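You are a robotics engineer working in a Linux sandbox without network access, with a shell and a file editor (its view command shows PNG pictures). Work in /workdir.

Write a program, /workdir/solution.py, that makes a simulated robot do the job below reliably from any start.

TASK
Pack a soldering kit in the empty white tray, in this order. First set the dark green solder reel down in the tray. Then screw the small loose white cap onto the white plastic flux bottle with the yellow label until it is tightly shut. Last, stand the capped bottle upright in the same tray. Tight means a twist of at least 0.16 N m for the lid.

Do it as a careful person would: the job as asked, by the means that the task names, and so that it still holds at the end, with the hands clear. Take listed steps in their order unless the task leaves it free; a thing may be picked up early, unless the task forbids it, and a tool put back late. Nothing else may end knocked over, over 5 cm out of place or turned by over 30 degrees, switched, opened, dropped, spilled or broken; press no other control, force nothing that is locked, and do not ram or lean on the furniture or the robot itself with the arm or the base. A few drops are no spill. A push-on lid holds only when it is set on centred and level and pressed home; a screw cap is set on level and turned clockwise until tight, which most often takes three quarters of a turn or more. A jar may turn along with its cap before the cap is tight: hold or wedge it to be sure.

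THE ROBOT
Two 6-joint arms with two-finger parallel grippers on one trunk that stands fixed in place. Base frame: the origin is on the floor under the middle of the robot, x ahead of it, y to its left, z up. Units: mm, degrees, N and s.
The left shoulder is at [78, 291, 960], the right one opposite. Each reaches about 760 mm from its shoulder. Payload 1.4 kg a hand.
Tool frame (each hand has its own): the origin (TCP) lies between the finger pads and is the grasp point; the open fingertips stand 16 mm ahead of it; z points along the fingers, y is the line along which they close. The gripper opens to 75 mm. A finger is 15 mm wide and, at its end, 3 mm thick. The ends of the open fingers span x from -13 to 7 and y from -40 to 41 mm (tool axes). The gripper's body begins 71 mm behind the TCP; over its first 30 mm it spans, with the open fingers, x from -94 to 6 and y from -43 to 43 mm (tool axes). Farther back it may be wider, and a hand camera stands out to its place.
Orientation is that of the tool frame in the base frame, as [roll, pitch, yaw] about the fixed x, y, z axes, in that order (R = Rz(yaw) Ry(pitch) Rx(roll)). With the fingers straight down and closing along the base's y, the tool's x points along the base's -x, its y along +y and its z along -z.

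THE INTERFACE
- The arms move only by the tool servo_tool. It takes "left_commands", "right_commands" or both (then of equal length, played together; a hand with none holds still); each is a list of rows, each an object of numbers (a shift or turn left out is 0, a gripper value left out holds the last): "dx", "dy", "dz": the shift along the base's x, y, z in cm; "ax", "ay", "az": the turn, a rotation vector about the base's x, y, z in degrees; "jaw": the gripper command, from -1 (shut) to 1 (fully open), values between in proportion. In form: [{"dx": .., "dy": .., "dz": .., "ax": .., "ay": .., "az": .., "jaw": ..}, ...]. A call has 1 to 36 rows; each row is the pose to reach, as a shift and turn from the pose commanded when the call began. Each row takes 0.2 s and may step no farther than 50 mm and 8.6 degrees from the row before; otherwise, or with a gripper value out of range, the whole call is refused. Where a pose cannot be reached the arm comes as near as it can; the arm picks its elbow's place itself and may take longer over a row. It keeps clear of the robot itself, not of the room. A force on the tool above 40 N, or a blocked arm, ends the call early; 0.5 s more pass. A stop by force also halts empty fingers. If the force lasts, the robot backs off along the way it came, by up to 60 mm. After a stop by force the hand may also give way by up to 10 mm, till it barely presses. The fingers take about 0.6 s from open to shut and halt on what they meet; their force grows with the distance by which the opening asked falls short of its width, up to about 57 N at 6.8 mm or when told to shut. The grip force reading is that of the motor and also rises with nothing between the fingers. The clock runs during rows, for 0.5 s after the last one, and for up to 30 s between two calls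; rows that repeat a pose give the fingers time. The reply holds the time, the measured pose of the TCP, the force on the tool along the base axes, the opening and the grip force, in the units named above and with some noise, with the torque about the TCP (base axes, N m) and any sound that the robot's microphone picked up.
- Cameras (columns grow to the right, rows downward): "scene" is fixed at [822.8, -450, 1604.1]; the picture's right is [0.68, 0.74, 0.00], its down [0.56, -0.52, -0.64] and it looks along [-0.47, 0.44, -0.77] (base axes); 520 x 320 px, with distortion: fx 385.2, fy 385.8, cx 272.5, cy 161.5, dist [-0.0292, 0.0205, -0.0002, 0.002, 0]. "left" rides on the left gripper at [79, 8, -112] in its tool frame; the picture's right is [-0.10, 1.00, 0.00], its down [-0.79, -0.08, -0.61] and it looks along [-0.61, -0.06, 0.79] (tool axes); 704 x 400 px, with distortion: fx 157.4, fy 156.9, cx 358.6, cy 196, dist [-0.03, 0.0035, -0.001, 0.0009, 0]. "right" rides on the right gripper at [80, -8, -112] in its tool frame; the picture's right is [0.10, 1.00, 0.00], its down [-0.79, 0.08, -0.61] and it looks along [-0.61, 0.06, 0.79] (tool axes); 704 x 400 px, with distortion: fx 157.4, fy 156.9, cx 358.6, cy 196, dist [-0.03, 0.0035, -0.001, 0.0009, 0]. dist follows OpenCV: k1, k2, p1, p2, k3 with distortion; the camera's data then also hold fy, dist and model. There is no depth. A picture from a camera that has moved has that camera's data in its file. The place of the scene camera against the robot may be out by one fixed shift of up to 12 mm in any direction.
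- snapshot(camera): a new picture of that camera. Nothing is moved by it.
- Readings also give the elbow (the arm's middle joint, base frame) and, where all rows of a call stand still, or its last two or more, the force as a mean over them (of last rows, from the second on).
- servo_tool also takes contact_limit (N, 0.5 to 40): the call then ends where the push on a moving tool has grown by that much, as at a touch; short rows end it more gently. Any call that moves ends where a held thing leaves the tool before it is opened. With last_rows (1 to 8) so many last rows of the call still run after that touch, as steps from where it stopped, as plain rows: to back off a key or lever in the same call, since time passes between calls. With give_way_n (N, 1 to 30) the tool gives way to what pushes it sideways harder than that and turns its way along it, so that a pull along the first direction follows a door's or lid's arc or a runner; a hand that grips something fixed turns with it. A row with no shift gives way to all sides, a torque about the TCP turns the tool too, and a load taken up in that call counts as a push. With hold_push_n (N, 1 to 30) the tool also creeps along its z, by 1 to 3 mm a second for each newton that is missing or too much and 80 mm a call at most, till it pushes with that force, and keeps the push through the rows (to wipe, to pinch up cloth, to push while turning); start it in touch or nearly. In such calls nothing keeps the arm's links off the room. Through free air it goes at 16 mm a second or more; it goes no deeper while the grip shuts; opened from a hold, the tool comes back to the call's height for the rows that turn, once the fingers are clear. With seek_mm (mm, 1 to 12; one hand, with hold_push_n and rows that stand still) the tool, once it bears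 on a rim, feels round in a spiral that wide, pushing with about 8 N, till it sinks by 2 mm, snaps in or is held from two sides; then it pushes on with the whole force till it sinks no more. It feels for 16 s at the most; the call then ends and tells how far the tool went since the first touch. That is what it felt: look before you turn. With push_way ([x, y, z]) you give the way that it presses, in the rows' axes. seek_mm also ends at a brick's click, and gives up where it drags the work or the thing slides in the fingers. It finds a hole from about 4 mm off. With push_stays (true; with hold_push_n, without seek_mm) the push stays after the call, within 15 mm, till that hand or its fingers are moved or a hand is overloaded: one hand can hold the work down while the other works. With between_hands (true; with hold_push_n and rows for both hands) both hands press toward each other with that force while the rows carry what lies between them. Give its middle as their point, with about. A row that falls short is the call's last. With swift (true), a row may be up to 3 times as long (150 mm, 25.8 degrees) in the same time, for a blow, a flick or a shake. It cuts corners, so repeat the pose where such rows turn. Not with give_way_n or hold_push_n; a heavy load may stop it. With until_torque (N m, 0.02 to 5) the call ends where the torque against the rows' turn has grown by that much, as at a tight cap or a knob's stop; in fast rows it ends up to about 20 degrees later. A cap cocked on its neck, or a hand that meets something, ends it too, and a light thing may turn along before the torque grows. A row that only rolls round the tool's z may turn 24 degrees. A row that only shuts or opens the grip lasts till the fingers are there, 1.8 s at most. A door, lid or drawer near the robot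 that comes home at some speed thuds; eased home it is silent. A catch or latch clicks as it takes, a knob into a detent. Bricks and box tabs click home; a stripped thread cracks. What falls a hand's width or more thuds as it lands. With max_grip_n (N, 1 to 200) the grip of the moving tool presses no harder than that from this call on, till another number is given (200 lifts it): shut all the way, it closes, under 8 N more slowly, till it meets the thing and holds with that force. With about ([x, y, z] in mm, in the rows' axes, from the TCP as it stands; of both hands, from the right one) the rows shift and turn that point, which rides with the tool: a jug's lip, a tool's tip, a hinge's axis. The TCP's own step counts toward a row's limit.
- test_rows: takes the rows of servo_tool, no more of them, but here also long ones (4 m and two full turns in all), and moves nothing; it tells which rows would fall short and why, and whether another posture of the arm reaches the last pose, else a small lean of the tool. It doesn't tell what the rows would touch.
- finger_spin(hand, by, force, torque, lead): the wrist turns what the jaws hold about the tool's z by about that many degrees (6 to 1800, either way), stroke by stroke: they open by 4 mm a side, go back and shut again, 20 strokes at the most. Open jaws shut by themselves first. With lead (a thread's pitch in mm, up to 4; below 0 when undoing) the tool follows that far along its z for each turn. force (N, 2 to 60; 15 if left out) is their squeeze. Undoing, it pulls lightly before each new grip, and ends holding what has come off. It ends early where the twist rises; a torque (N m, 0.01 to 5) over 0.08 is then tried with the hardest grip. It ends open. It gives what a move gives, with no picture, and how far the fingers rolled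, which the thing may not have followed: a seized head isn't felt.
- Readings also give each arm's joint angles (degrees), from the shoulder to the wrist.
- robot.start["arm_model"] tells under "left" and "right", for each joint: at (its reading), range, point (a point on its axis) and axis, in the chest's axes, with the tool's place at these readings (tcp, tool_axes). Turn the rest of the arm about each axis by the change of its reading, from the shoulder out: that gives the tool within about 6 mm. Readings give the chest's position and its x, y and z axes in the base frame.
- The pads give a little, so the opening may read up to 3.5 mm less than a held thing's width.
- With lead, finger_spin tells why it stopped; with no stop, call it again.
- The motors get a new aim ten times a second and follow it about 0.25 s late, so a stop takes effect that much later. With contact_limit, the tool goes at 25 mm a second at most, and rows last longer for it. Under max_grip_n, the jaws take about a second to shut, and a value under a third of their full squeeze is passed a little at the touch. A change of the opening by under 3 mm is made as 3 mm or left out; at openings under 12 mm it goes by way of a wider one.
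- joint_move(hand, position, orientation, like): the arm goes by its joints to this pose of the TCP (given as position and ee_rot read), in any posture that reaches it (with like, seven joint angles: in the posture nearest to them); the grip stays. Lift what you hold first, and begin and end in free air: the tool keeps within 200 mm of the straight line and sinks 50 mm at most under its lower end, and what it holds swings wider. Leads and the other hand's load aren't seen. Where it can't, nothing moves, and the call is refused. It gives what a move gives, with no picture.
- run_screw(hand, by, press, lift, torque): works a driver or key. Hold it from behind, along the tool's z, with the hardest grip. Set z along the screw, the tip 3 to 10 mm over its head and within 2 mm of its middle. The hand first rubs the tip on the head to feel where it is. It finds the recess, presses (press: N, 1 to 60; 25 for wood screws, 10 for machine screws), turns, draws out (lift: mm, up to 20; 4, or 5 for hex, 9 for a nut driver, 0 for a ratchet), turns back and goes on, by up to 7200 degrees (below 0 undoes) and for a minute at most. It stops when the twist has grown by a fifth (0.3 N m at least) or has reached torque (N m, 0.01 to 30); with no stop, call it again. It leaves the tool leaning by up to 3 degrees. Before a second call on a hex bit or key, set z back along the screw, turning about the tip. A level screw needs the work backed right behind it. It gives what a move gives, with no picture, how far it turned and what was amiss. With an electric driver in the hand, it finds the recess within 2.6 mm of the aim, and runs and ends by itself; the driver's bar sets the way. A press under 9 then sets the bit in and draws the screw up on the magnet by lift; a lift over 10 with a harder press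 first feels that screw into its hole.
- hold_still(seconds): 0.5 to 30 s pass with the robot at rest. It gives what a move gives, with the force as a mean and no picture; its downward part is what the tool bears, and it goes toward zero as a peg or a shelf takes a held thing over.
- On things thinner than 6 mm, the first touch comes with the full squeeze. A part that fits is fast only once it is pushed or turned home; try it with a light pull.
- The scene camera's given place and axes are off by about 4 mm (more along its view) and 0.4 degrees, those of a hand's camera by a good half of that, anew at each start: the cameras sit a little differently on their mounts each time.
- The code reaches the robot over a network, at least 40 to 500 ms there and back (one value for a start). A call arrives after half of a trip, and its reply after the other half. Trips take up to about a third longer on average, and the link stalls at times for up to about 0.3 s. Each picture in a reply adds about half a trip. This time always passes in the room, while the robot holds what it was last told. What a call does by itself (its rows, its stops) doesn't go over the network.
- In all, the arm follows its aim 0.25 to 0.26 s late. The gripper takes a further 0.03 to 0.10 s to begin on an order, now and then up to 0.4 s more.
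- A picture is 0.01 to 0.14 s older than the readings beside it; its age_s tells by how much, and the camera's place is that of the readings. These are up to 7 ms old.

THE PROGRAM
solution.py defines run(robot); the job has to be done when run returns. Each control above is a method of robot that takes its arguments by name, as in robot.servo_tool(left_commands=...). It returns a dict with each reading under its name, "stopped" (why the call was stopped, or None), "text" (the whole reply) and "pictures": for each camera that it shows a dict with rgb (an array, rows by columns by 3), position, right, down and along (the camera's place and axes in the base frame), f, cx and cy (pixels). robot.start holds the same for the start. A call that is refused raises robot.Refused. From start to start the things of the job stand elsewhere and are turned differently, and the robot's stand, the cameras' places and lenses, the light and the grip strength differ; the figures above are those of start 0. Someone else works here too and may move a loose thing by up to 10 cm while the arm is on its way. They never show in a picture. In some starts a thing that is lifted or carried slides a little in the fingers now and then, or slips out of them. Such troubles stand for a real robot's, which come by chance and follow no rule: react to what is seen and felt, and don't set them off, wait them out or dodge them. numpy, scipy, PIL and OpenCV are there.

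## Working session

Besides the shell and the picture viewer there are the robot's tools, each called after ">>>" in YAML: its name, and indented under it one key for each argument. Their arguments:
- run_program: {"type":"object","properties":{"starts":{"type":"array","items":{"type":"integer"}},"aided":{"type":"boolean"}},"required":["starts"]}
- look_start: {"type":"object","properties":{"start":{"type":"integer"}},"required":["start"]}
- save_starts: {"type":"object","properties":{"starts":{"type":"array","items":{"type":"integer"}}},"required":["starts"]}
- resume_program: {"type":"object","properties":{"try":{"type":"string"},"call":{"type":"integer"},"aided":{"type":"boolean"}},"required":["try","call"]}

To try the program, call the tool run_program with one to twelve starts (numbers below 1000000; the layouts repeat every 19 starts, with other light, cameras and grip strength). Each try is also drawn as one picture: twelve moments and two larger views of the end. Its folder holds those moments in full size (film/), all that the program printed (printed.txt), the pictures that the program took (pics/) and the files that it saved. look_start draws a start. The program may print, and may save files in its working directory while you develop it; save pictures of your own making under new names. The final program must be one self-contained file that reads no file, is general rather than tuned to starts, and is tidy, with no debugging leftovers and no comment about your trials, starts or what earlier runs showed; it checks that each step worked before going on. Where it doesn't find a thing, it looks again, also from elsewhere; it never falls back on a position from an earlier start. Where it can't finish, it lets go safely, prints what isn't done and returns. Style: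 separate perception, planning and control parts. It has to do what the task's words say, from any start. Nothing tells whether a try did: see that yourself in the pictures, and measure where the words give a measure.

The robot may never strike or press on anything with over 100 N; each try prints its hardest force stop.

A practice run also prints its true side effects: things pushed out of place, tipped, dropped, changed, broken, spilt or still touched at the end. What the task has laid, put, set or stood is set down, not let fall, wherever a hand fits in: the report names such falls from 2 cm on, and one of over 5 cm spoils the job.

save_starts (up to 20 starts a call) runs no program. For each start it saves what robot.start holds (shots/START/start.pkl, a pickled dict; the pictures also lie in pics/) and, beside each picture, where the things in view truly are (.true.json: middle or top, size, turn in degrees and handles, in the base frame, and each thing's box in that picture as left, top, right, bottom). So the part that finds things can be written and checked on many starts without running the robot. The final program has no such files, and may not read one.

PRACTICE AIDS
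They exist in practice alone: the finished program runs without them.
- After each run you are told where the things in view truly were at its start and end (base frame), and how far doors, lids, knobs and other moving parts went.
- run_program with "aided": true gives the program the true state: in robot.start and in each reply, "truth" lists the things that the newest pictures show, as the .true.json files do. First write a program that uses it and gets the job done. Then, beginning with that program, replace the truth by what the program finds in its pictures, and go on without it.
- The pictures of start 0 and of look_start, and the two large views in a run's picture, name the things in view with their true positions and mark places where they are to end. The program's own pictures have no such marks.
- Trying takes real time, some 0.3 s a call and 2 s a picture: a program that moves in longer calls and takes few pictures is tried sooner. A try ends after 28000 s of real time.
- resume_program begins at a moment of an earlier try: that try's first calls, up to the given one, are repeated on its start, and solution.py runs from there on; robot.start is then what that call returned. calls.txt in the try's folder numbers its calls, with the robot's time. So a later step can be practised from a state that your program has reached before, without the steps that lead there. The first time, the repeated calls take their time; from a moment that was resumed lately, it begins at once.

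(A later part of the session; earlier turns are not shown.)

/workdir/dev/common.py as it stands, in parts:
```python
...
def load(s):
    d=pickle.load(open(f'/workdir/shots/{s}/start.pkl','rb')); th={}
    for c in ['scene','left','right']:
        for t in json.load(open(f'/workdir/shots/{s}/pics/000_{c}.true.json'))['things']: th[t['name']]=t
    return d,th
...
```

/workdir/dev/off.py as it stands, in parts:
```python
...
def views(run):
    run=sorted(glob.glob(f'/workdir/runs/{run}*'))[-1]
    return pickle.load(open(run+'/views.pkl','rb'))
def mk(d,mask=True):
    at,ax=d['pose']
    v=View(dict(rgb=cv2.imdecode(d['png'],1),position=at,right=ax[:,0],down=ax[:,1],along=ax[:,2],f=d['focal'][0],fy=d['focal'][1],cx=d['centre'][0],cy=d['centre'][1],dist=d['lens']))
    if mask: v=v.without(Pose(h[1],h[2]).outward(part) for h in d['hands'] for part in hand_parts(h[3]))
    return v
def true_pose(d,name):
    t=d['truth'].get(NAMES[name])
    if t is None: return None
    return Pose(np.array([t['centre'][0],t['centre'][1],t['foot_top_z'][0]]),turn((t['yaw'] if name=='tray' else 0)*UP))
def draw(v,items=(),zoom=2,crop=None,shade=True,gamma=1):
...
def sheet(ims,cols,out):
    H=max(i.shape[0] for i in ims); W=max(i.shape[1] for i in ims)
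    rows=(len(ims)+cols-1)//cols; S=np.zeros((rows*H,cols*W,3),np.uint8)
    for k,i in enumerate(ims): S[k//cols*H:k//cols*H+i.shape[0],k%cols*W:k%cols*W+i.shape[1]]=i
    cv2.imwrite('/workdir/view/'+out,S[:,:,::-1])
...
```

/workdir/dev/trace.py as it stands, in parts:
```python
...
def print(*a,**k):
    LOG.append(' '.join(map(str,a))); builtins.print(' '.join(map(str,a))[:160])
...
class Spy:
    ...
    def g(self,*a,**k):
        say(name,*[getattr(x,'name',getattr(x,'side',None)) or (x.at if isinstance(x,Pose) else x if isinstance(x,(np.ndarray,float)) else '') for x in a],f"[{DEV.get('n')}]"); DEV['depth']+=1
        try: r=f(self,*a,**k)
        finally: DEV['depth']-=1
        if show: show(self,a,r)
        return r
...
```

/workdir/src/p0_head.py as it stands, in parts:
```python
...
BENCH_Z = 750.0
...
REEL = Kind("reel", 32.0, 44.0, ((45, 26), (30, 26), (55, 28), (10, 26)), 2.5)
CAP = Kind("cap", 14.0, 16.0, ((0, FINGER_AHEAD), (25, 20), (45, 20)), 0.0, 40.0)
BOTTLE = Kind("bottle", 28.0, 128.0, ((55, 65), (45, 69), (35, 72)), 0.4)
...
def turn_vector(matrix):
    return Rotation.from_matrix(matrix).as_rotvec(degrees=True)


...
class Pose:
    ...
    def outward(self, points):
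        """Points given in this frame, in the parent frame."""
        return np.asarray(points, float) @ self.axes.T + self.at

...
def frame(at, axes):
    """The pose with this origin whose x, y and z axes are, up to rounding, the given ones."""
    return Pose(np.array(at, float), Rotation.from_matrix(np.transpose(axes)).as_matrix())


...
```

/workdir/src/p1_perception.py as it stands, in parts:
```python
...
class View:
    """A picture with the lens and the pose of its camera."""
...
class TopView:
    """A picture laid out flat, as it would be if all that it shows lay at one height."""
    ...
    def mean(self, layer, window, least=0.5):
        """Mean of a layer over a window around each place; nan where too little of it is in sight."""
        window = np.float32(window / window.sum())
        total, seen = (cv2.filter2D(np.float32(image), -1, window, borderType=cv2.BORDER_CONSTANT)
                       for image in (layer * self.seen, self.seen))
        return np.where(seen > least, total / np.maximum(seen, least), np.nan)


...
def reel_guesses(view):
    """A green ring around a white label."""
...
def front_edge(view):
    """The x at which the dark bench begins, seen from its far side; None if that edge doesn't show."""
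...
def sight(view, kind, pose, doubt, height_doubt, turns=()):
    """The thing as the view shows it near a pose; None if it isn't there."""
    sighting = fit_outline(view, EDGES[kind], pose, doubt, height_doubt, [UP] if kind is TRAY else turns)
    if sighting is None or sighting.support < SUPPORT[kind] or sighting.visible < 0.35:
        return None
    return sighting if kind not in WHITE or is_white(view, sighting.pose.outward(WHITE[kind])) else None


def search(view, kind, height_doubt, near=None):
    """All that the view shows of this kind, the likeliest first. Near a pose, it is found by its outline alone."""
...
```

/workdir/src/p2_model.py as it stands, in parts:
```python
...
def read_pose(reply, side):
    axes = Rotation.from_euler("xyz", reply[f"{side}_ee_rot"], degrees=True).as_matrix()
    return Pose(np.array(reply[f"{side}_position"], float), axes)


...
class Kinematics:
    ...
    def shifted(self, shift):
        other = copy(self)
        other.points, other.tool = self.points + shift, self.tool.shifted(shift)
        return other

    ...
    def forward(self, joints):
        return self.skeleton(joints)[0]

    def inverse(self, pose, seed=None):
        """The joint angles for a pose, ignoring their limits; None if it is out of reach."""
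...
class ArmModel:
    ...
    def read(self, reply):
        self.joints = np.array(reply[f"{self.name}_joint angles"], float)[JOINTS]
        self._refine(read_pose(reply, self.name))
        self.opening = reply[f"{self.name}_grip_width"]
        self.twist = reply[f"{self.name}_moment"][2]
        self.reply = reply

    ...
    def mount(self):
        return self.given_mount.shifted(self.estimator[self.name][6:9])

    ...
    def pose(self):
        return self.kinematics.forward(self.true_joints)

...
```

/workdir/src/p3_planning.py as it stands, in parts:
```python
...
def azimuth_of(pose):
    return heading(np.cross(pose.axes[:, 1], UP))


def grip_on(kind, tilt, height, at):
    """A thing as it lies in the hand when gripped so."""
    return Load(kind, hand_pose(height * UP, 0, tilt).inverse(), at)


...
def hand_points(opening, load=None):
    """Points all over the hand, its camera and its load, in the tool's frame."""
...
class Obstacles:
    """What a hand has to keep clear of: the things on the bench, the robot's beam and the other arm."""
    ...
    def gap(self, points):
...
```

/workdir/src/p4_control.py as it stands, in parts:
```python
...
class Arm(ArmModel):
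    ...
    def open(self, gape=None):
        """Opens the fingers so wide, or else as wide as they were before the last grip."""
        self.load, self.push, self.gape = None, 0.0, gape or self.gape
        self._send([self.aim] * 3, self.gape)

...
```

```bash
cd /workdir && cat > /tmp/a.py <<'E'
exec(open('/workdir/dev/off.py').read())
np.set_printoptions(precision=1)
V=views('030_start33'); mv=pickle.load(open('/workdir/runs/030_start33/moves.pkl','rb')); st=pickle.load(open('/workdir/runs/030_start33/start.pkl','rb'))
K=Kinematics(st,'left')
for i in range(23,37):
    d=V[i]; T=d['truth']; h=d['hands'][0]; m=[m for m in mv if m['n']<d['n']][-1]
    print(i,d['n'],T['flux bottle']['centre'],T['flux bottle']['tilt'],T['lid']['centre'],'hand',h[1],'cmd',K.forward(m['aims'][-1]).at,'read',K.forward(m['j1']).at,'trail',np.round(m['aims'][-1]-m['j1'],2).tolist(),'bot',d['places']['bottle'][0][:2])
for m in mv:
    if m['n'] in (88,89):
        off=V[35]['hands'][0][1]-K.forward([x for x in mv if x['n']<V[35]['n']][-1]['j1']).at
        ob=Obstacles({BOTTLE:true_pose(V[35],'bottle')}); ob2=Obstacles({BOTTLE:Pose(V[35]['places']['bottle'][0])})
        for j in [m['j0']]+list(m['aims'])+[m['j1']]:
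            p=K.forward(j).shifted(off); pts=p.outward(hand_points(26,grip_on(CAP,0,16,None))); print(m['n'],p.at,round(azimuth_of(p)),round(ob.gap(pts)),round(ob2.gap(pts)))
E
python3 /tmp/a.py
```

```text
23 62 [477.0, 151.0, 814.0] 0 [476.0, 153.0, 898.0] hand [477.2 155.8 907.3] cmd [479.4 153.4 913.3] read [478.8 155.6 908.1] trail [0.15, -1.03, 0.61, -0.64, -0.3, 0.46] bot [477.1 152.2]
24 64 [478.0, 151.0, 814.0] 1 [477.0, 150.0, 886.0] hand [478.4 153.9 894.7] cmd [478.  153.1 883.4] read [479.7 153.8 895.1] trail [0.14, 1.07, 0.88, -0.92, 0.0, 0.19] bot [477.3 151.6]
25 67 [477.0, 150.0, 814.0] 1 [477.0, 152.0, 886.0] hand [479.2 156.2 894.6] cmd [479.1 156.8 883.2] read [480.1 156.2 895. ] trail [0.15, 0.93, 1.03, -1.14, 0.53, 0.25] bot [477.3 151.6]
26 69 [477.0, 149.0, 814.0] 1 [478.0, 150.0, 886.0] hand [479.7 153.5 894.9] cmd [479.1 155.5 883. ] read [480.4 153.4 895.4] trail [0.16, 0.78, 1.32, -1.24, 1.05, 0.39] bot [477.3 151.6]
27 71 [477.0, 150.0, 814.0] 1 [478.0, 151.0, 886.0] hand [479.7 154.3 895.1] cmd [479.2 154.7 883.1] read [480.2 154.3 895. ] trail [0.12, 1.08, 0.81, -0.98, 0.38, 0.13] bot [477.3 151.6]
28 73 [477.0, 150.0, 814.0] 1 [478.0, 150.0, 886.0] hand [479.9 153.5 895.3] cmd [479.4 154.2 883.4] read [480.7 153.5 895.3] trail [0.07, 0.95, 1.04, -1.08, 0.33, 0.18] bot [477.3 151.6]
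29 75 [478.0, 150.0, 814.0] 0 [476.0, 151.0, 886.0] hand [478.5 155.2 894.9] cmd [477.8 155.4 883.3] read [479.  155.  895.1] trail [0.11, 1.11, 0.78, -0.89, 0.32, 0.15] bot [477.3 151.6]
30 77 [477.0, 148.0, 815.0] 2 [477.0, 148.0, 886.0] hand [479.2 151.7 894.7] cmd [479.5 153.3 883.4] read [480.  151.6 895. ] trail [0.2, 0.94, 0.84, -0.96, 1.09, 0.44] bot [477.3 151.6]
31 79 [477.0, 149.0, 814.0] 1 [478.0, 151.0, 886.0] hand [479.9 155.1 895.3] cmd [479.4 155.7 882.8] read [480.7 154.9 895.2] trail [0.15, 1.22, 0.67, -0.76, 0.56, 0.17] bot [477.3 151.6]
32 81 [478.0, 149.0, 814.0] 1 [477.0, 151.0, 886.0] hand [478.9 154.1 895.4] cmd [477.7 154.7 883.3] read [479.5 154.  895.4] trail [0.12, 1.02, 0.97, -0.91, 0.45, 0.26] bot [477.3 151.6]
33 83 [477.0, 149.0, 814.0] 1 [478.0, 150.0, 886.0] hand [480.4 153.6 894.9] cmd [480.  154.9 883.4] read [481.1 153.4 895.1] trail [0.07, 0.92, 1.01, -1.0, 0.63, 0.38] bot [477.3 151.6]
34 85 [478.0, 149.0, 814.0] 1 [477.0, 150.0, 886.0] hand [479.1 154.  895. ] cmd [477.6 155.7 883. ] read [480.  154.  895.2] trail [0.08, 1.15, 0.74, -0.55, 0.62, -0.02] bot [477.3 151.6]
35 87 [478.0, 148.0, 814.0] 1 [478.0, 149.0, 886.0] hand [479.4 152.5 895.1] cmd [478.5 154.4 883.1] read [480.8 152.7 895.2] trail [0.14, 0.82, 1.23, -0.98, 0.78, 0.19] bot [477.3 151.6]
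36 90 [417.0, 214.0, 778.0] 90 [517.0, 218.0, 777.0] hand [521.2 219.6 786. ] cmd [522.7 224.1 781.3] read [521.8 220.6 785.1] trail [-0.32, 0.4, 0.06, -0.48, 0.19, -0.6] bot [477.3 151.6]
88 [479.4 153.8 895.6] 67 2 1
88 [480.8 152.7 903.5] 67 10 9
88 [481.3 152.6 913.5] 67 20 19
88 [481.4 152.6 920.4] 67 27 26
88 [480.6 152.6 913.3] 67 20 19
89 [480.6 152.6 913.3] 67 20 19
89 [487.  157.6 900.2] 63 7 6
89 [490.3 161.6 891.1] 58 -2 -3
89 [493.5 165.9 881.9] 54 -4 -6
89 [496.6 170.6 872.4] 50 1 -1
89 [499.6 175.5 862.8] 46 -7 -10
89 [502.6 180.7 853.1] 41 -1 -4
89 [505.4 186.2 843.2] 37 5 3
89 [508.2 192.  833.2] 33 11 9
89 [511. 198. 823.] 29 18 15
89 [513.6 204.2 812.7] 24 21 20
89 [516.2 210.6 802.3] 20 23 22
89 [518.8 217.2 791.8] 16 25 24
89 [521.3 223.9 781.2] 11 27 26
89 [520.4 220.4 785. ] 12 25 24
```

```bash
cd /workdir && ls runs/030_start33/pics | sed -n '40,60p' | tr '\n' ' '; cat > /tmp/a.py <<'E'
exec(open('/workdir/dev/off.py').read())
import json
for run in ('030_start33','030_start44','028_start26'):
    mv=pickle.load(open(f'/workdir/runs/{run}/moves.pkl','rb')); st=pickle.load(open(f'/workdir/runs/{run}/start.pkl','rb')); V=views(run)
    K=Kinematics(st,'left'); mount=read_pose(st,'left').inverse()*View(st['pictures']['left']).pose
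    print(run,mount.at,turn_vector(mount.axes))
    F=sorted(glob.glob(f'/workdir/runs/{run}/pics/*_left.json')); L=[v for v in V if v['cam']=='left']
    print(len(F),len(L))
    for f,v in list(zip(F,L))[1:22]:
        j=json.load(open(f)); j=j.get('camera',j)
        cam=frame(j['position'],[j['right'],j['down'],j['along']]); t=cam*mount.inverse()
        m=[m for m in mv if m['n']<v['n'] and m['side']=='left'][-1]; r=K.forward(m['j1'])
        print(f[-14:-10],v['n'],t.at-r.at,turn_vector(t.axes@r.axes.T),round(azimuth_of(r)))
E
python3 /tmp/a.py
```

```text
063_left.png 068_left.json 068_left.png 072_left.json 072_left.png 075_left.json 075_left.png 077_left.json 077_left.png 080_left.json 080_left.png 084_left.json 084_left.png 086_left.json 086_left.png 089_left.json 089_left.png 091_left.json 091_left.png 094_left.json 094_left.png 030_start33 [  80.34    8.14 -111.4 ] [-28.48 -31.3   91.82]
40 40
/002 2 [-0.45  0.34  0.21] [ 0.06 -0.02 -0.02] -5
/005 4 [-0.48 -0.26  0.23] [0.11 0.04 0.06] -39
/007 6 [ 0.41  0.03 -0.17] [0.06 0.   0.04] 1
/057 45 [0.38 0.53 0.46] [ 0.   -0.06 -0.01] 11
/059 47 [0.4  0.19 0.  ] [0.05 0.01 0.07] 12
/063 50 [ 0.69  0.52 -0.01] [ 0.02 -0.07  0.1 ] 12
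/068 54 [0.19 0.68 0.39] [ 0.03  0.02 -0.04] 12
/072 58 [0.1  0.03 0.24] [0.02 0.01 0.05] 11
/075 60 [0.3  1.39 0.35] [ 0.12 -0.02 -0.01] 67
/077 62 [ 0.02  1.18 -0.02] [ 0.12 -0.03  0.03] 67
/080 64 [-0.2   1.02  0.27] [ 0.09 -0.08 -0.  ] 67
/084 67 [0.12 0.92 0.19] [ 0.12 -0.14 -0.01] 67
/086 69 [ 0.32  1.14 -0.04] [ 0.1  -0.15 -0.  ] 67
/089 71 [0.38 1.11 0.39] [ 0.09 -0.05  0.05] 67
/091 73 [-0.06  1.07  0.09] [ 0.07 -0.03  0.03] 67
/094 75 [0.38 1.3  0.09] [ 0.12 -0.14  0.04] 67
/096 77 [0.13 1.31 0.09] [ 0.07 -0.03  0.05] 67
/099 79 [0.03 1.44 0.26] [ 0.08 -0.02  0.02] 67
/101 81 [0.21 1.37 0.17] [ 0.03 -0.08  0.  ] 67
/104 83 [0.19 1.39 0.05] [ 0.1  -0.07  0.07] 67
/106 85 [0.07 1.38 0.14] [ 0.07 -0.09  0.06] 67
030_start44 [  79.62    8.15 -111.6 ] [-28.5  -31.42  91.71]
22 22
/002 2 [-0.45  0.3  -0.19] [0.03 0.05 0.  ] -10
/005 4 [-0.33  0.29  0.02] [0.02 0.02 0.03] -45
/007 6 [-0.47 -0.23 -0.08] [-0.04  0.01  0.07] -5
/052 42 [ 0.27 -0.37 -0.05] [-0.11  0.04  0.02] 30
/054 44 [-0.01 -0.04 -0.24] [-0.09  0.   -0.01] 31
/057 47 [ 0.12  0.08 -0.33] [-0.05 -0.01 -0.02] 30
/062 51 [ 0.02  0.24 -0.13] [-0.1  -0.02  0.02] 30
/067 55 [ 0.02  0.21 -0.1 ] [-0.07 -0.02 -0.05] 30
/069 57 [ 0.2  -0.09 -0.23] [-0.06  0.01 -0.04] 65
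/072 59 [ 0.02  0.31 -0.28] [-0.1   0.01 -0.04] 65
/076 62 [ 0.45  0.15 -0.03] [-0.07 -0.   -0.05] 65
/084 68 [-0.13  0.52  0.28] [-0.   -0.03  0.  ] 64
/094 76 [ 0.26  0.27 -0.41] [-0.12  0.02 -0.02] 73
/132 109 [-0.71 -0.5   0.13] [ 0.01 -0.01 -0.04] -19
/136 112 [-0.62  0.62  0.01] [0.04 0.01 0.01] -18
/139 115 [-0.22 -0.03  0.01] [-0.01  0.02 -0.06] -18
/144 120 [-0.32  0.37  0.14] [ 0.01 -0.02  0.01] -18
/147 122 [-0.62  0.09 -0.45] [-0.02  0.   -0.06] -18
/149 124 [-0.54  0.24 -0.1 ] [ 0.02  0.01 -0.02] -45
/152 127 [-0.71  0.7  -0.14] [0.07 0.01 0.01] -45
/159 133 [-0.36  0.64 -0.36] [-0.01 -0.03 -0.03] -45
028_start26 [  79.83    8.14 -111.46] [-28.57 -31.27  91.69]
35 35
/002 2 [-0.49 -0.13  0.26] [ 0.12 -0.01 -0.01] -6
/005 4 [-0.69  0.26  0.4 ] [ 0.05  0.01 -0.01] -40
/007 6 [0.01 0.39 0.25] [-0.03 -0.06 -0.05] -1
/061 48 [-0.72 -0.38 -0.  ] [ 0.01 -0.12 -0.08] -13
/064 51 [-0.53 -0.2   0.04] [ 0.09 -0.06 -0.11] -13
/068 54 [-0.68 -0.02  0.29] [ 0.13 -0.06 -0.04] -13
/074 59 [-0.7  -0.05  0.47] [ 0.08 -0.05 -0.09] -14
/076 61 [-0.59  0.2  -0.07] [ 0.15 -0.03 -0.05] -9
/080 64 [-0.5  -0.02  0.14] [ 0.1  -0.02 -0.07] -9
/088 70 [-0.63  0.33  0.13] [ 0.12  0.04 -0.07] -9
/092 73 [0.34 0.3  0.17] [ 0.02 -0.14  0.02] 52
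/094 75 [0.15 0.57 0.16] [-0.04 -0.09 -0.03] 52
/096 77 [0.55 0.48 0.02] [-0.05 -0.08 -0.07] 52
/101 81 [0.33 0.66 0.3 ] [ 0.02 -0.09 -0.  ] 51
/105 84 [0.27 0.72 0.25] [-0.01 -0.05 -0.02] 51
/108 86 [0.43 0.7  0.1 ] [-0.03 -0.17 -0.06] 69
/110 88 [0.21 0.81 0.29] [ 0.06 -0.11  0.01] 69
/113 90 [0.52 0.9  0.53] [-0.   -0.16 -0.02] 70
/115 92 [0.56 0.94 0.5 ] [ 0.06 -0.18 -0.06] 69
/118 94 [0.49 0.47 0.2 ] [ 0.06 -0.12 -0.04] 69
/120 96 [0.61 0.39 0.02] [ 0.05 -0.08 -0.05] 69
```

```bash
cd /workdir && cat > /tmp/a.py <<'E'
exec(open('/workdir/dev/off.py').read())
import os
for f in sorted(glob.glob('/workdir/runs/0[23]*/start.pkl'))+sorted(glob.glob('/workdir/shots/*/start.pkl')):
    st=pickle.load(open(f,'rb')); v=View(st['pictures']['scene'])
    n=int(f.split('/')[-2].split('start')[-1])
    top = TopView(v, BENCH_Z, 4.0)
    light = np.where(top.seen > 0, np.log(top.bright + 20), np.nan)[:, np.abs(top.grid[0, :, 1]) < 300]
    falls = np.mean(np.nan_to_num(light[:-4] - light[4:]) > 0.3, axis=1)
    pk=[(int(top.grid[i+2,0,0]),round(float(falls[i]),2)) for i in range(len(falls)) if falls[i]==falls[max(0,i-4):i+5].max() and falls[i]>0.2]
    e=front_edge(v)
    if n==36 or e is None or len({round(p[0]/20) for p in pk if p[1]>0.6*falls.max()})>1: print(n,n%19,e,pk)
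    if n==36: sheet([draw(v,zoom=1.6)],1,'a.png')
E
python3 /tmp/a.py
```

```text
2 2 424.0 [(422, 0.44), (426, 0.44), (606, 0.3), (610, 0.3), (614, 0.3)]
5 5 360.0 [(354, 0.36), (358, 0.36), (362, 0.36), (366, 0.36), (506, 0.39), (510, 0.39)]
6 6 416.0 [(414, 0.52), (582, 0.36), (638, 0.2), (718, 0.21), (754, 0.23)]
7 7 316.0 [(314, 0.37), (318, 0.37), (470, 0.43), (602, 0.24), (642, 0.2)]
11 11 372.0 [(370, 0.51), (598, 0.37), (678, 0.29)]
12 12 404.0 [(362, 0.56), (522, 0.48)]
15 15 320.0 [(318, 0.49), (538, 0.3), (682, 0.23)]
18 18 416.0 [(374, 0.21), (410, 0.31), (414, 0.31), (418, 0.31), (422, 0.31), (590, 0.3), (594, 0.3), (598, 0.3), (730, 0.23)]
7 7 316.0 [(314, 0.37), (318, 0.37), (470, 0.43), (602, 0.24), (642, 0.2)]
12 12 404.0 [(362, 0.56), (522, 0.48)]
15 15 320.0 [(318, 0.49), (538, 0.3), (682, 0.23)]
18 18 416.0 [(374, 0.21), (410, 0.31), (414, 0.31), (418, 0.31), (422, 0.31), (590, 0.3), (594, 0.3), (598, 0.3), (730, 0.23)]
7 7 316.0 [(314, 0.37), (318, 0.37), (470, 0.43), (602, 0.24), (642, 0.2)]
19 0 368.0 [(366, 0.52), (614, 0.34), (690, 0.22)]
20 1 472.6666666666667 [(362, 0.7), (418, 0.28), (690, 0.59), (726, 0.38), (758, 0.32)]
24 5 364.0 [(362, 0.41), (366, 0.41), (370, 0.41), (518, 0.39), (522, 0.39), (526, 0.39)]
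26 7 324.0 [(326, 0.38), (330, 0.38), (474, 0.44), (594, 0.21), (682, 0.21)]
27 8 376.0 [(370, 0.72), (378, 0.72), (382, 0.72), (618, 0.29)]
29 10 356.0 [(362, 0.69), (578, 0.27), (666, 0.43), (718, 0.25), (742, 0.3), (766, 0.34)]
30 11 348.6666666666667 [(338, 0.56), (366, 0.47), (610, 0.28), (698, 0.3), (726, 0.22), (766, 0.22)]
31 12 360.0 [(358, 0.73), (514, 0.5)]
19 0 368.0 [(366, 0.52), (614, 0.34), (690, 0.22)]
20 1 472.6666666666667 [(362, 0.7), (418, 0.28), (690, 0.59), (726, 0.38), (758, 0.32)]
27 8 376.0 [(370, 0.72), (378, 0.72), (382, 0.72), (618, 0.29)]
29 10 356.0 [(362, 0.69), (578, 0.27), (666, 0.43), (718, 0.25), (742, 0.3), (766, 0.34)]
30 11 348.6666666666667 [(338, 0.56), (366, 0.47), (610, 0.28), (698, 0.3), (726, 0.22), (766, 0.22)]
34 15 336.0 [(330, 0.32), (546, 0.3), (654, 0.26), (754, 0.27)]
36 17 532.0 [(310, 0.22), (350, 0.26), (354, 0.26), (414, 0.32), (650, 0.3), (690, 0.21), (766, 0.26)]
37 18 424.0 [(422, 0.33), (426, 0.33), (598, 0.3), (602, 0.3), (734, 0.22)]
43 5 370.0 [(374, 0.5), (530, 0.4), (534, 0.4)]
11 11 372.0 [(370, 0.51), (598, 0.37), (678, 0.29)]
12 12 404.0 [(362, 0.56), (522, 0.48)]
15 15 320.0 [(318, 0.49), (538, 0.3), (682, 0.23)]
18 18 416.0 [(374, 0.21), (410, 0.31), (414, 0.31), (418, 0.31), (422, 0.31), (590, 0.3), (594, 0.3), (598, 0.3), (730, 0.23)]
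2 2 424.0 [(422, 0.44), (426, 0.44), (606, 0.3), (610, 0.3), (614, 0.3)]
5 5 360.0 [(354, 0.36), (358, 0.36), (362, 0.36), (366, 0.36), (506, 0.39), (510, 0.39)]
6 6 416.0 [(414, 0.52), (582, 0.36), (638, 0.2), (718, 0.21), (754, 0.23)]
7 7 316.0 [(314, 0.37), (318, 0.37), (470, 0.43), (602, 0.24), (642, 0.2)]
```

View /workdir/view/a.png

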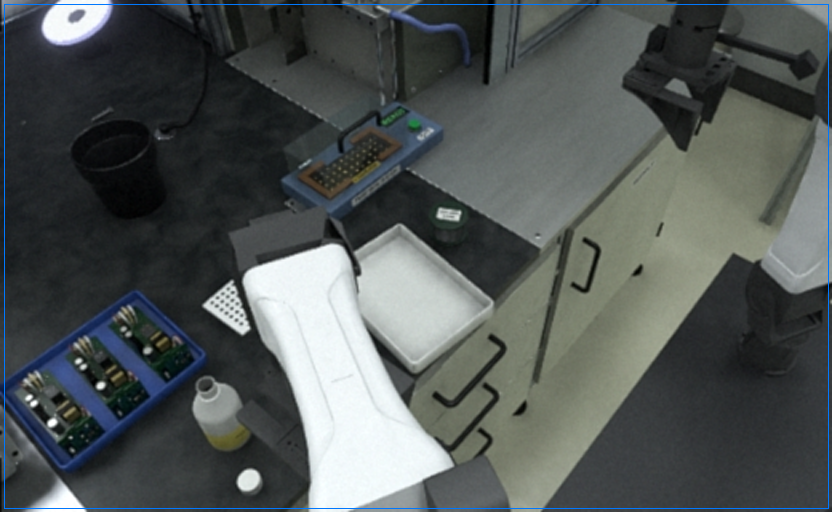

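```bash
cd /workdir && cat > /tmp/a.py <<'E'
exec(open('/workdir/dev/off.py').read())
def prof(v):
    top = TopView(v, BENCH_Z, 4.0)
    light = np.where(top.seen > 0, np.log(top.bright + 20), np.nan)[:, np.abs(top.grid[0, :, 1]) < 300]
    return np.mean(np.nan_to_num(light[:-4] - light[4:]) > 0.3, axis=1), top.grid[2:-2,0,0]
for r in sorted(glob.glob('/workdir/runs/0[23][0678]_start*'),key=lambda s:int(s.split('start')[-1])%19):
    if '020_' in r: continue
    V=pickle.load(open(r+'/views.pkl','rb'))[:9]; n=int(r.split('start')[-1])
    P=[prof(mk(d)) for d in V]; x=P[0][1]; f=np.mean([p[0] for p in P],0); f=np.convolve(f,np.ones(3)/3,'same')
    pk=sorted([(round(float(f[i]),2),int(x[i])) for i in range(len(f)) if f[i]==f[max(0,i-4):i+5].max()],reverse=True)[:3]
    print(n%19,n,pk,end=' | ')
E
python3 /tmp/a.py | fold -w 220
```

```text
0 38 [(0.59, 358), (0.14, 658), (0.1, 726)] | 0 19 [(0.65, 362), (0.14, 658), (0.12, 298)] | 1 39 [(0.73, 362), (0.1, 310), (0.08, 714)] | 1 20 [(0.69, 362), (0.11, 310), (0.09, 742)] | 2 40 [(0.38, 398), (0.14, 658), (0
.14, 330)] | 2 21 [(0.33, 402), (0.14, 330), (0.13, 662)] | 3 41 [(0.6, 362), (0.13, 654), (0.11, 294)] | 3 22 [(0.62, 358), (0.13, 650), (0.11, 730)] | 4 23 [(0.49, 402), (0.13, 330), (0.09, 662)] | 4 42 [(0.51, 402), (
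0.13, 334), (0.07, 654)] | 5 24 [(0.66, 358), (0.23, 574), (0.11, 706)] | 5 43 [(0.66, 362), (0.22, 578), (0.11, 718)] | 6 44 [(0.57, 402), (0.15, 334), (0.14, 638)] | 6 25 [(0.53, 402), (0.14, 330), (0.12, 638)] | 7 26 
[(0.37, 318), (0.26, 498), (0.12, 710)] | 7 7 [(0.35, 318), (0.26, 502), (0.11, 282)] | 7 7 [(0.35, 318), (0.26, 502), (0.11, 710)] | 8 27 [(0.65, 362), (0.14, 674), (0.11, 310)] | 9 9 [(0.51, 398), (0.14, 330), (0.08, 6
02)] | 9 28 [(0.55, 402), (0.17, 330), (0.09, 598)] | 9 9 [(0.52, 398), (0.14, 330), (0.08, 602)] | 10 29 [(0.6, 358), (0.12, 306), (0.1, 742)] | 10 10 [(0.57, 358), (0.1, 650), (0.1, 310)] | 11 30 [(0.63, 362), (0.17, 6
38), (0.11, 298)] | 11 30 [(0.6, 362), (0.18, 638), (0.11, 298)] | 11 11 [(0.6, 362), (0.16, 634), (0.12, 306)] | 12 31 [(0.69, 362), (0.29, 578), (0.13, 306)] | 12 12 [(0.57, 358), (0.27, 582), (0.12, 710)] | 12 12 [(0.
6, 358), (0.27, 582), (0.12, 710)] | 13 13 [(0.45, 314), (0.15, 690), (0.11, 570)] | 13 32 [(0.52, 318), (0.16, 690), (0.11, 614)] | 14 33 [(0.62, 362), (0.12, 306), (0.08, 598)] | 14 14 [(0.65, 362), (0.11, 310), (0.09,
 750)] | 15 15 [(0.47, 318), (0.17, 578), (0.14, 710)] | 15 34 [(0.47, 314), (0.17, 578), (0.13, 706)] | 15 15 [(0.47, 318), (0.16, 574), (0.14, 710)] | 16 35 [(0.65, 362), (0.22, 634), (0.11, 310)] | 16 16 [(0.71, 362),
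 (0.19, 630), (0.11, 306)] | 17 36 [(0.48, 398), (0.14, 330), (0.11, 670)] | 17 17 [(0.47, 402), (0.14, 334), (0.11, 670)] | 18 18 [(0.35, 398), (0.15, 646), (0.14, 330)] | 18 18 [(0.35, 398), (0.15, 646), (0.14, 330)] |
 18 37 [(0.35, 402), (0.15, 650), (0.14, 334)] | 
```

```bash
cd /workdir && head -19 runs/030_start37/trace.txt | grep look | sed 's/  */ /g' | cut -c1-170; cat > /tmp/a.py <<'E'
exec(open('/workdir/dev/off.py').read())
V=views('030_start37'); ims=[]
for i in range(9):
    v=mk(V[i]); t=true_pose(V[i],'reel'); f=search(v,REEL,3); s=sight(v,REEL,t,6,3)
    print(i,V[i]['cam'],[(e.pose.at.round(),round(e.support,2),round(e.visible,2)) for e in f],'true',s and (round(s.support,2),round(s.visible,2)),[g.at[:2] for g in reel_guesses(v)])
    if i in (0,3,6,7): ims.append(draw(v,[(REEL,e.pose,(255,0,0)) for e in f],zoom=1 if i else 1.25))
sheet(ims,2,'a.png')
E
python3 /tmp/a.py; cat dev/replay.py
```

```text
 0.0 look 0 scene bottle[7.2 2.9 0. ] reel[236.7 497. 0. ] cap[6.4 4.4 0. ] tray[-2.2 7. 0. ] 
 0.0 look 1 left bottle[-0.8 -1.4 0. ] cap[-0.3 -1.3 0. ] tray[ 5.3 -0.5 0. ] 
 0.0 look 2 right bottle[-0.8 -0.7 0. ] reel[120.6 379. 0. ] cap[-0.4 -0.5 0. ] tray[ 7.9 -1.1 0. ] 
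 3.5 look 3 left bottle[-0.5 -0.8 0. ] cap[ 0.9 -2.2 0. ] tray[ 4.2 -0.4 0. ] 
 7.5 look 4 left bottle[-0.9 1.3 0. ] cap[-1.1 1. 0. ] 
 10.2 look 5 left bottle[-1. 1.2 0. ] cap[-1.3 1.7 0. ] tray[4.4 0.3 0. ] 
 16.1 look 6 right bottle[ 0.1 -0.1 0. ] reel[124.4 389.9 0. ] cap[ 0.3 -0.1 0. ] tray[2.7 0.1 0. ] 
 20.0 look 7 right tray[2.6 0.1 0. ] 
 22.4 look 8 right bottle[-0.2 -1.2 0. ] reel[123.6 387.1 0. ] cap[ 0.4 -1.5 0. ] tray[ 3.6 -0.3 0. ] 
0 scene [(array([778., 296., 750.]), 0.49, 1.0)] true (0.59, 1.0) [array([777., 237.]), array([777., 303.]), array([777., 354.]), array([777., 282.])]
1 left [(array([ 541., -202.,  750.]), 0.46, 1.0)] true (0.46, 1.0) [array([ 540., -201.]), array([693., 312.]), array([666., 264.]), array([ 741., -597.])]
2 right [(array([668., 187., 747.]), 0.56, 1.0), (array([660., 242., 754.]), 0.5, 1.0)] true None [array([678., 273.]), array([675., 195.]), array([690., 216.]), array([648., 234.])]
3 left [(array([654., 336., 751.]), 0.54, 1.0), (array([655., 262., 750.]), 0.46, 1.0)] true None [array([ 537., -195.]), array([654., 261.]), array([651., 333.]), array([690., 381.])]
4 left [] true None [array([687., 360.]), array([450., 189.]), array([645., 354.])]
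5 left [] true None [array([ 543., -198.]), array([456., 144.])]
6 right [(array([ 544., -197.,  748.]), 0.7, 1.0)] true (0.71, 1.0) [array([ 543., -198.]), array([669., 267.]), array([669., 192.]), array([663., 327.])]
7 right [] true (0.55, 1.0) [array([ 540., -201.]), array([ 504., -231.])]
8 right [(array([669., 267., 747.]), 0.54, 1.0), (array([670., 194., 748.]), 0.51, 1.0), (array([661., 255., 753.]), 0.54, 1.0)] true None [array([675., 276.]), array([678., 201.]), array([693., 228.]), array([651., 246.])]
"""replays the recorded views of runs through the tracker"""
exec(open("/workdir/dev/batch.py").read().split("\nif __na"+"me__")[0])
class Fake:
    def __init__(s,st): s.start=st
def start_of(run):
    n=int(run.split('start')[-1]); f=run+'/start.pkl'
    return pickle.load(open(f if os.path.exists(f) else f'/workdir/shots/{n}/start.pkl','rb'))
import os
def replay(run,hook=None):
    p=Packer(Fake(start_of(run))); tr=p.tracker; V=load_views(run); washeld=set(); out=[]
    if V[1]['cam']=='scene' and V[1]['n']==0: V=[None]+V[1:]
    for i,d in enumerate(V):
        if d is None: continue
        pic=rawpic(run,d); eye=tr.scene
        for a,h in zip(p.arms,d['hands']):
            if d['cam']==a.name:
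                eye=a; j=a.nominal.inverse(View(pic).pose*a.given_mount.inverse()); a.joints=j
            else:
                j=a.kinematics.inverse(Pose(h[1],h[2]))
                if j is not None: a.joints=j-a.offsets
            a.opening=h[3]; a.load=h[4] and Load(KINDS[h[4][0]],Pose(h[4][1].copy(),h[4][2]),None)
        kinds=[KINDS[k] for k in d['kinds']]
        if (CAPPED in kinds)!=(CAPPED in tr.kinds):
            tr.exchange(*((BOTTLE,CAPPED) if CAPPED in kinds else (CAPPED,BOTTLE))); tr.note(CAP)
            if CAPPED in kinds and 'capped bottle' in d['places']: tr.note(CAPPED,true_pose(d,'bottle').at)
        held={a.load.kind for a in p.arms if a.load}
        for k in held: tr.note(k)
        for k in washeld-held:
            if k.name in d['places']: tr.note(k,true_pose(d,k.name).at+[2,-2,0])
        washeld=held
        if held and eye is p.right and not eye.load: continue
        if hook: hook(i,d,p,eye,pic)
        seen=tr.look(eye,pic)
        E={k:tr.places[k].at-true_pose(d,k.name).at for k in seen if k not in held and true_pose(d,k.name) is not None}
        yaw=(heading(tr.places[TRAY].axes[:,0])-heading(true_pose(d,'tray').axes[:,0])+90)%180-90 if TRAY in seen else 0
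        out.append((i,d['cam'],E,yaw,seen))
    return out
def one(run):
    out=replay(run); E=[(np.linalg.norm(e[:2]),i,c,k.name,e) for i,c,D,_,_ in out for k,e in D.items()]
    cnt={k.name[:4]:sum(k in o[4] for o in out) for k in (TRAY,REEL,CAP,BOTTLE,CAPPED)}
    s=f"{run[-11:]} views {len(out)} {cnt} rms {np.sqrt(np.mean([e[0]**2 for e in E])):.1f} "+' '.join(f'{i}{c[0]}:{k}{np.round(e[:2]).astype(int)}' for d,i,c,k,e in E if d>8)+' '.join(f' {i}{c[0]}:yaw{y:.0f}' for i,c,_,y,_ in out if abs(y)>3)
    return s
if __name__=='__main__':
    from multiprocessing import Pool
    cv2.setNumThreads(1)
    runs=sorted(r for a in sys.argv[1:] for r in glob.glob(f'/workdir/runs/{a}*'))
    with Pool(2) as pool:
        for s in pool.imap(one,runs): print(s,flush=True)
```

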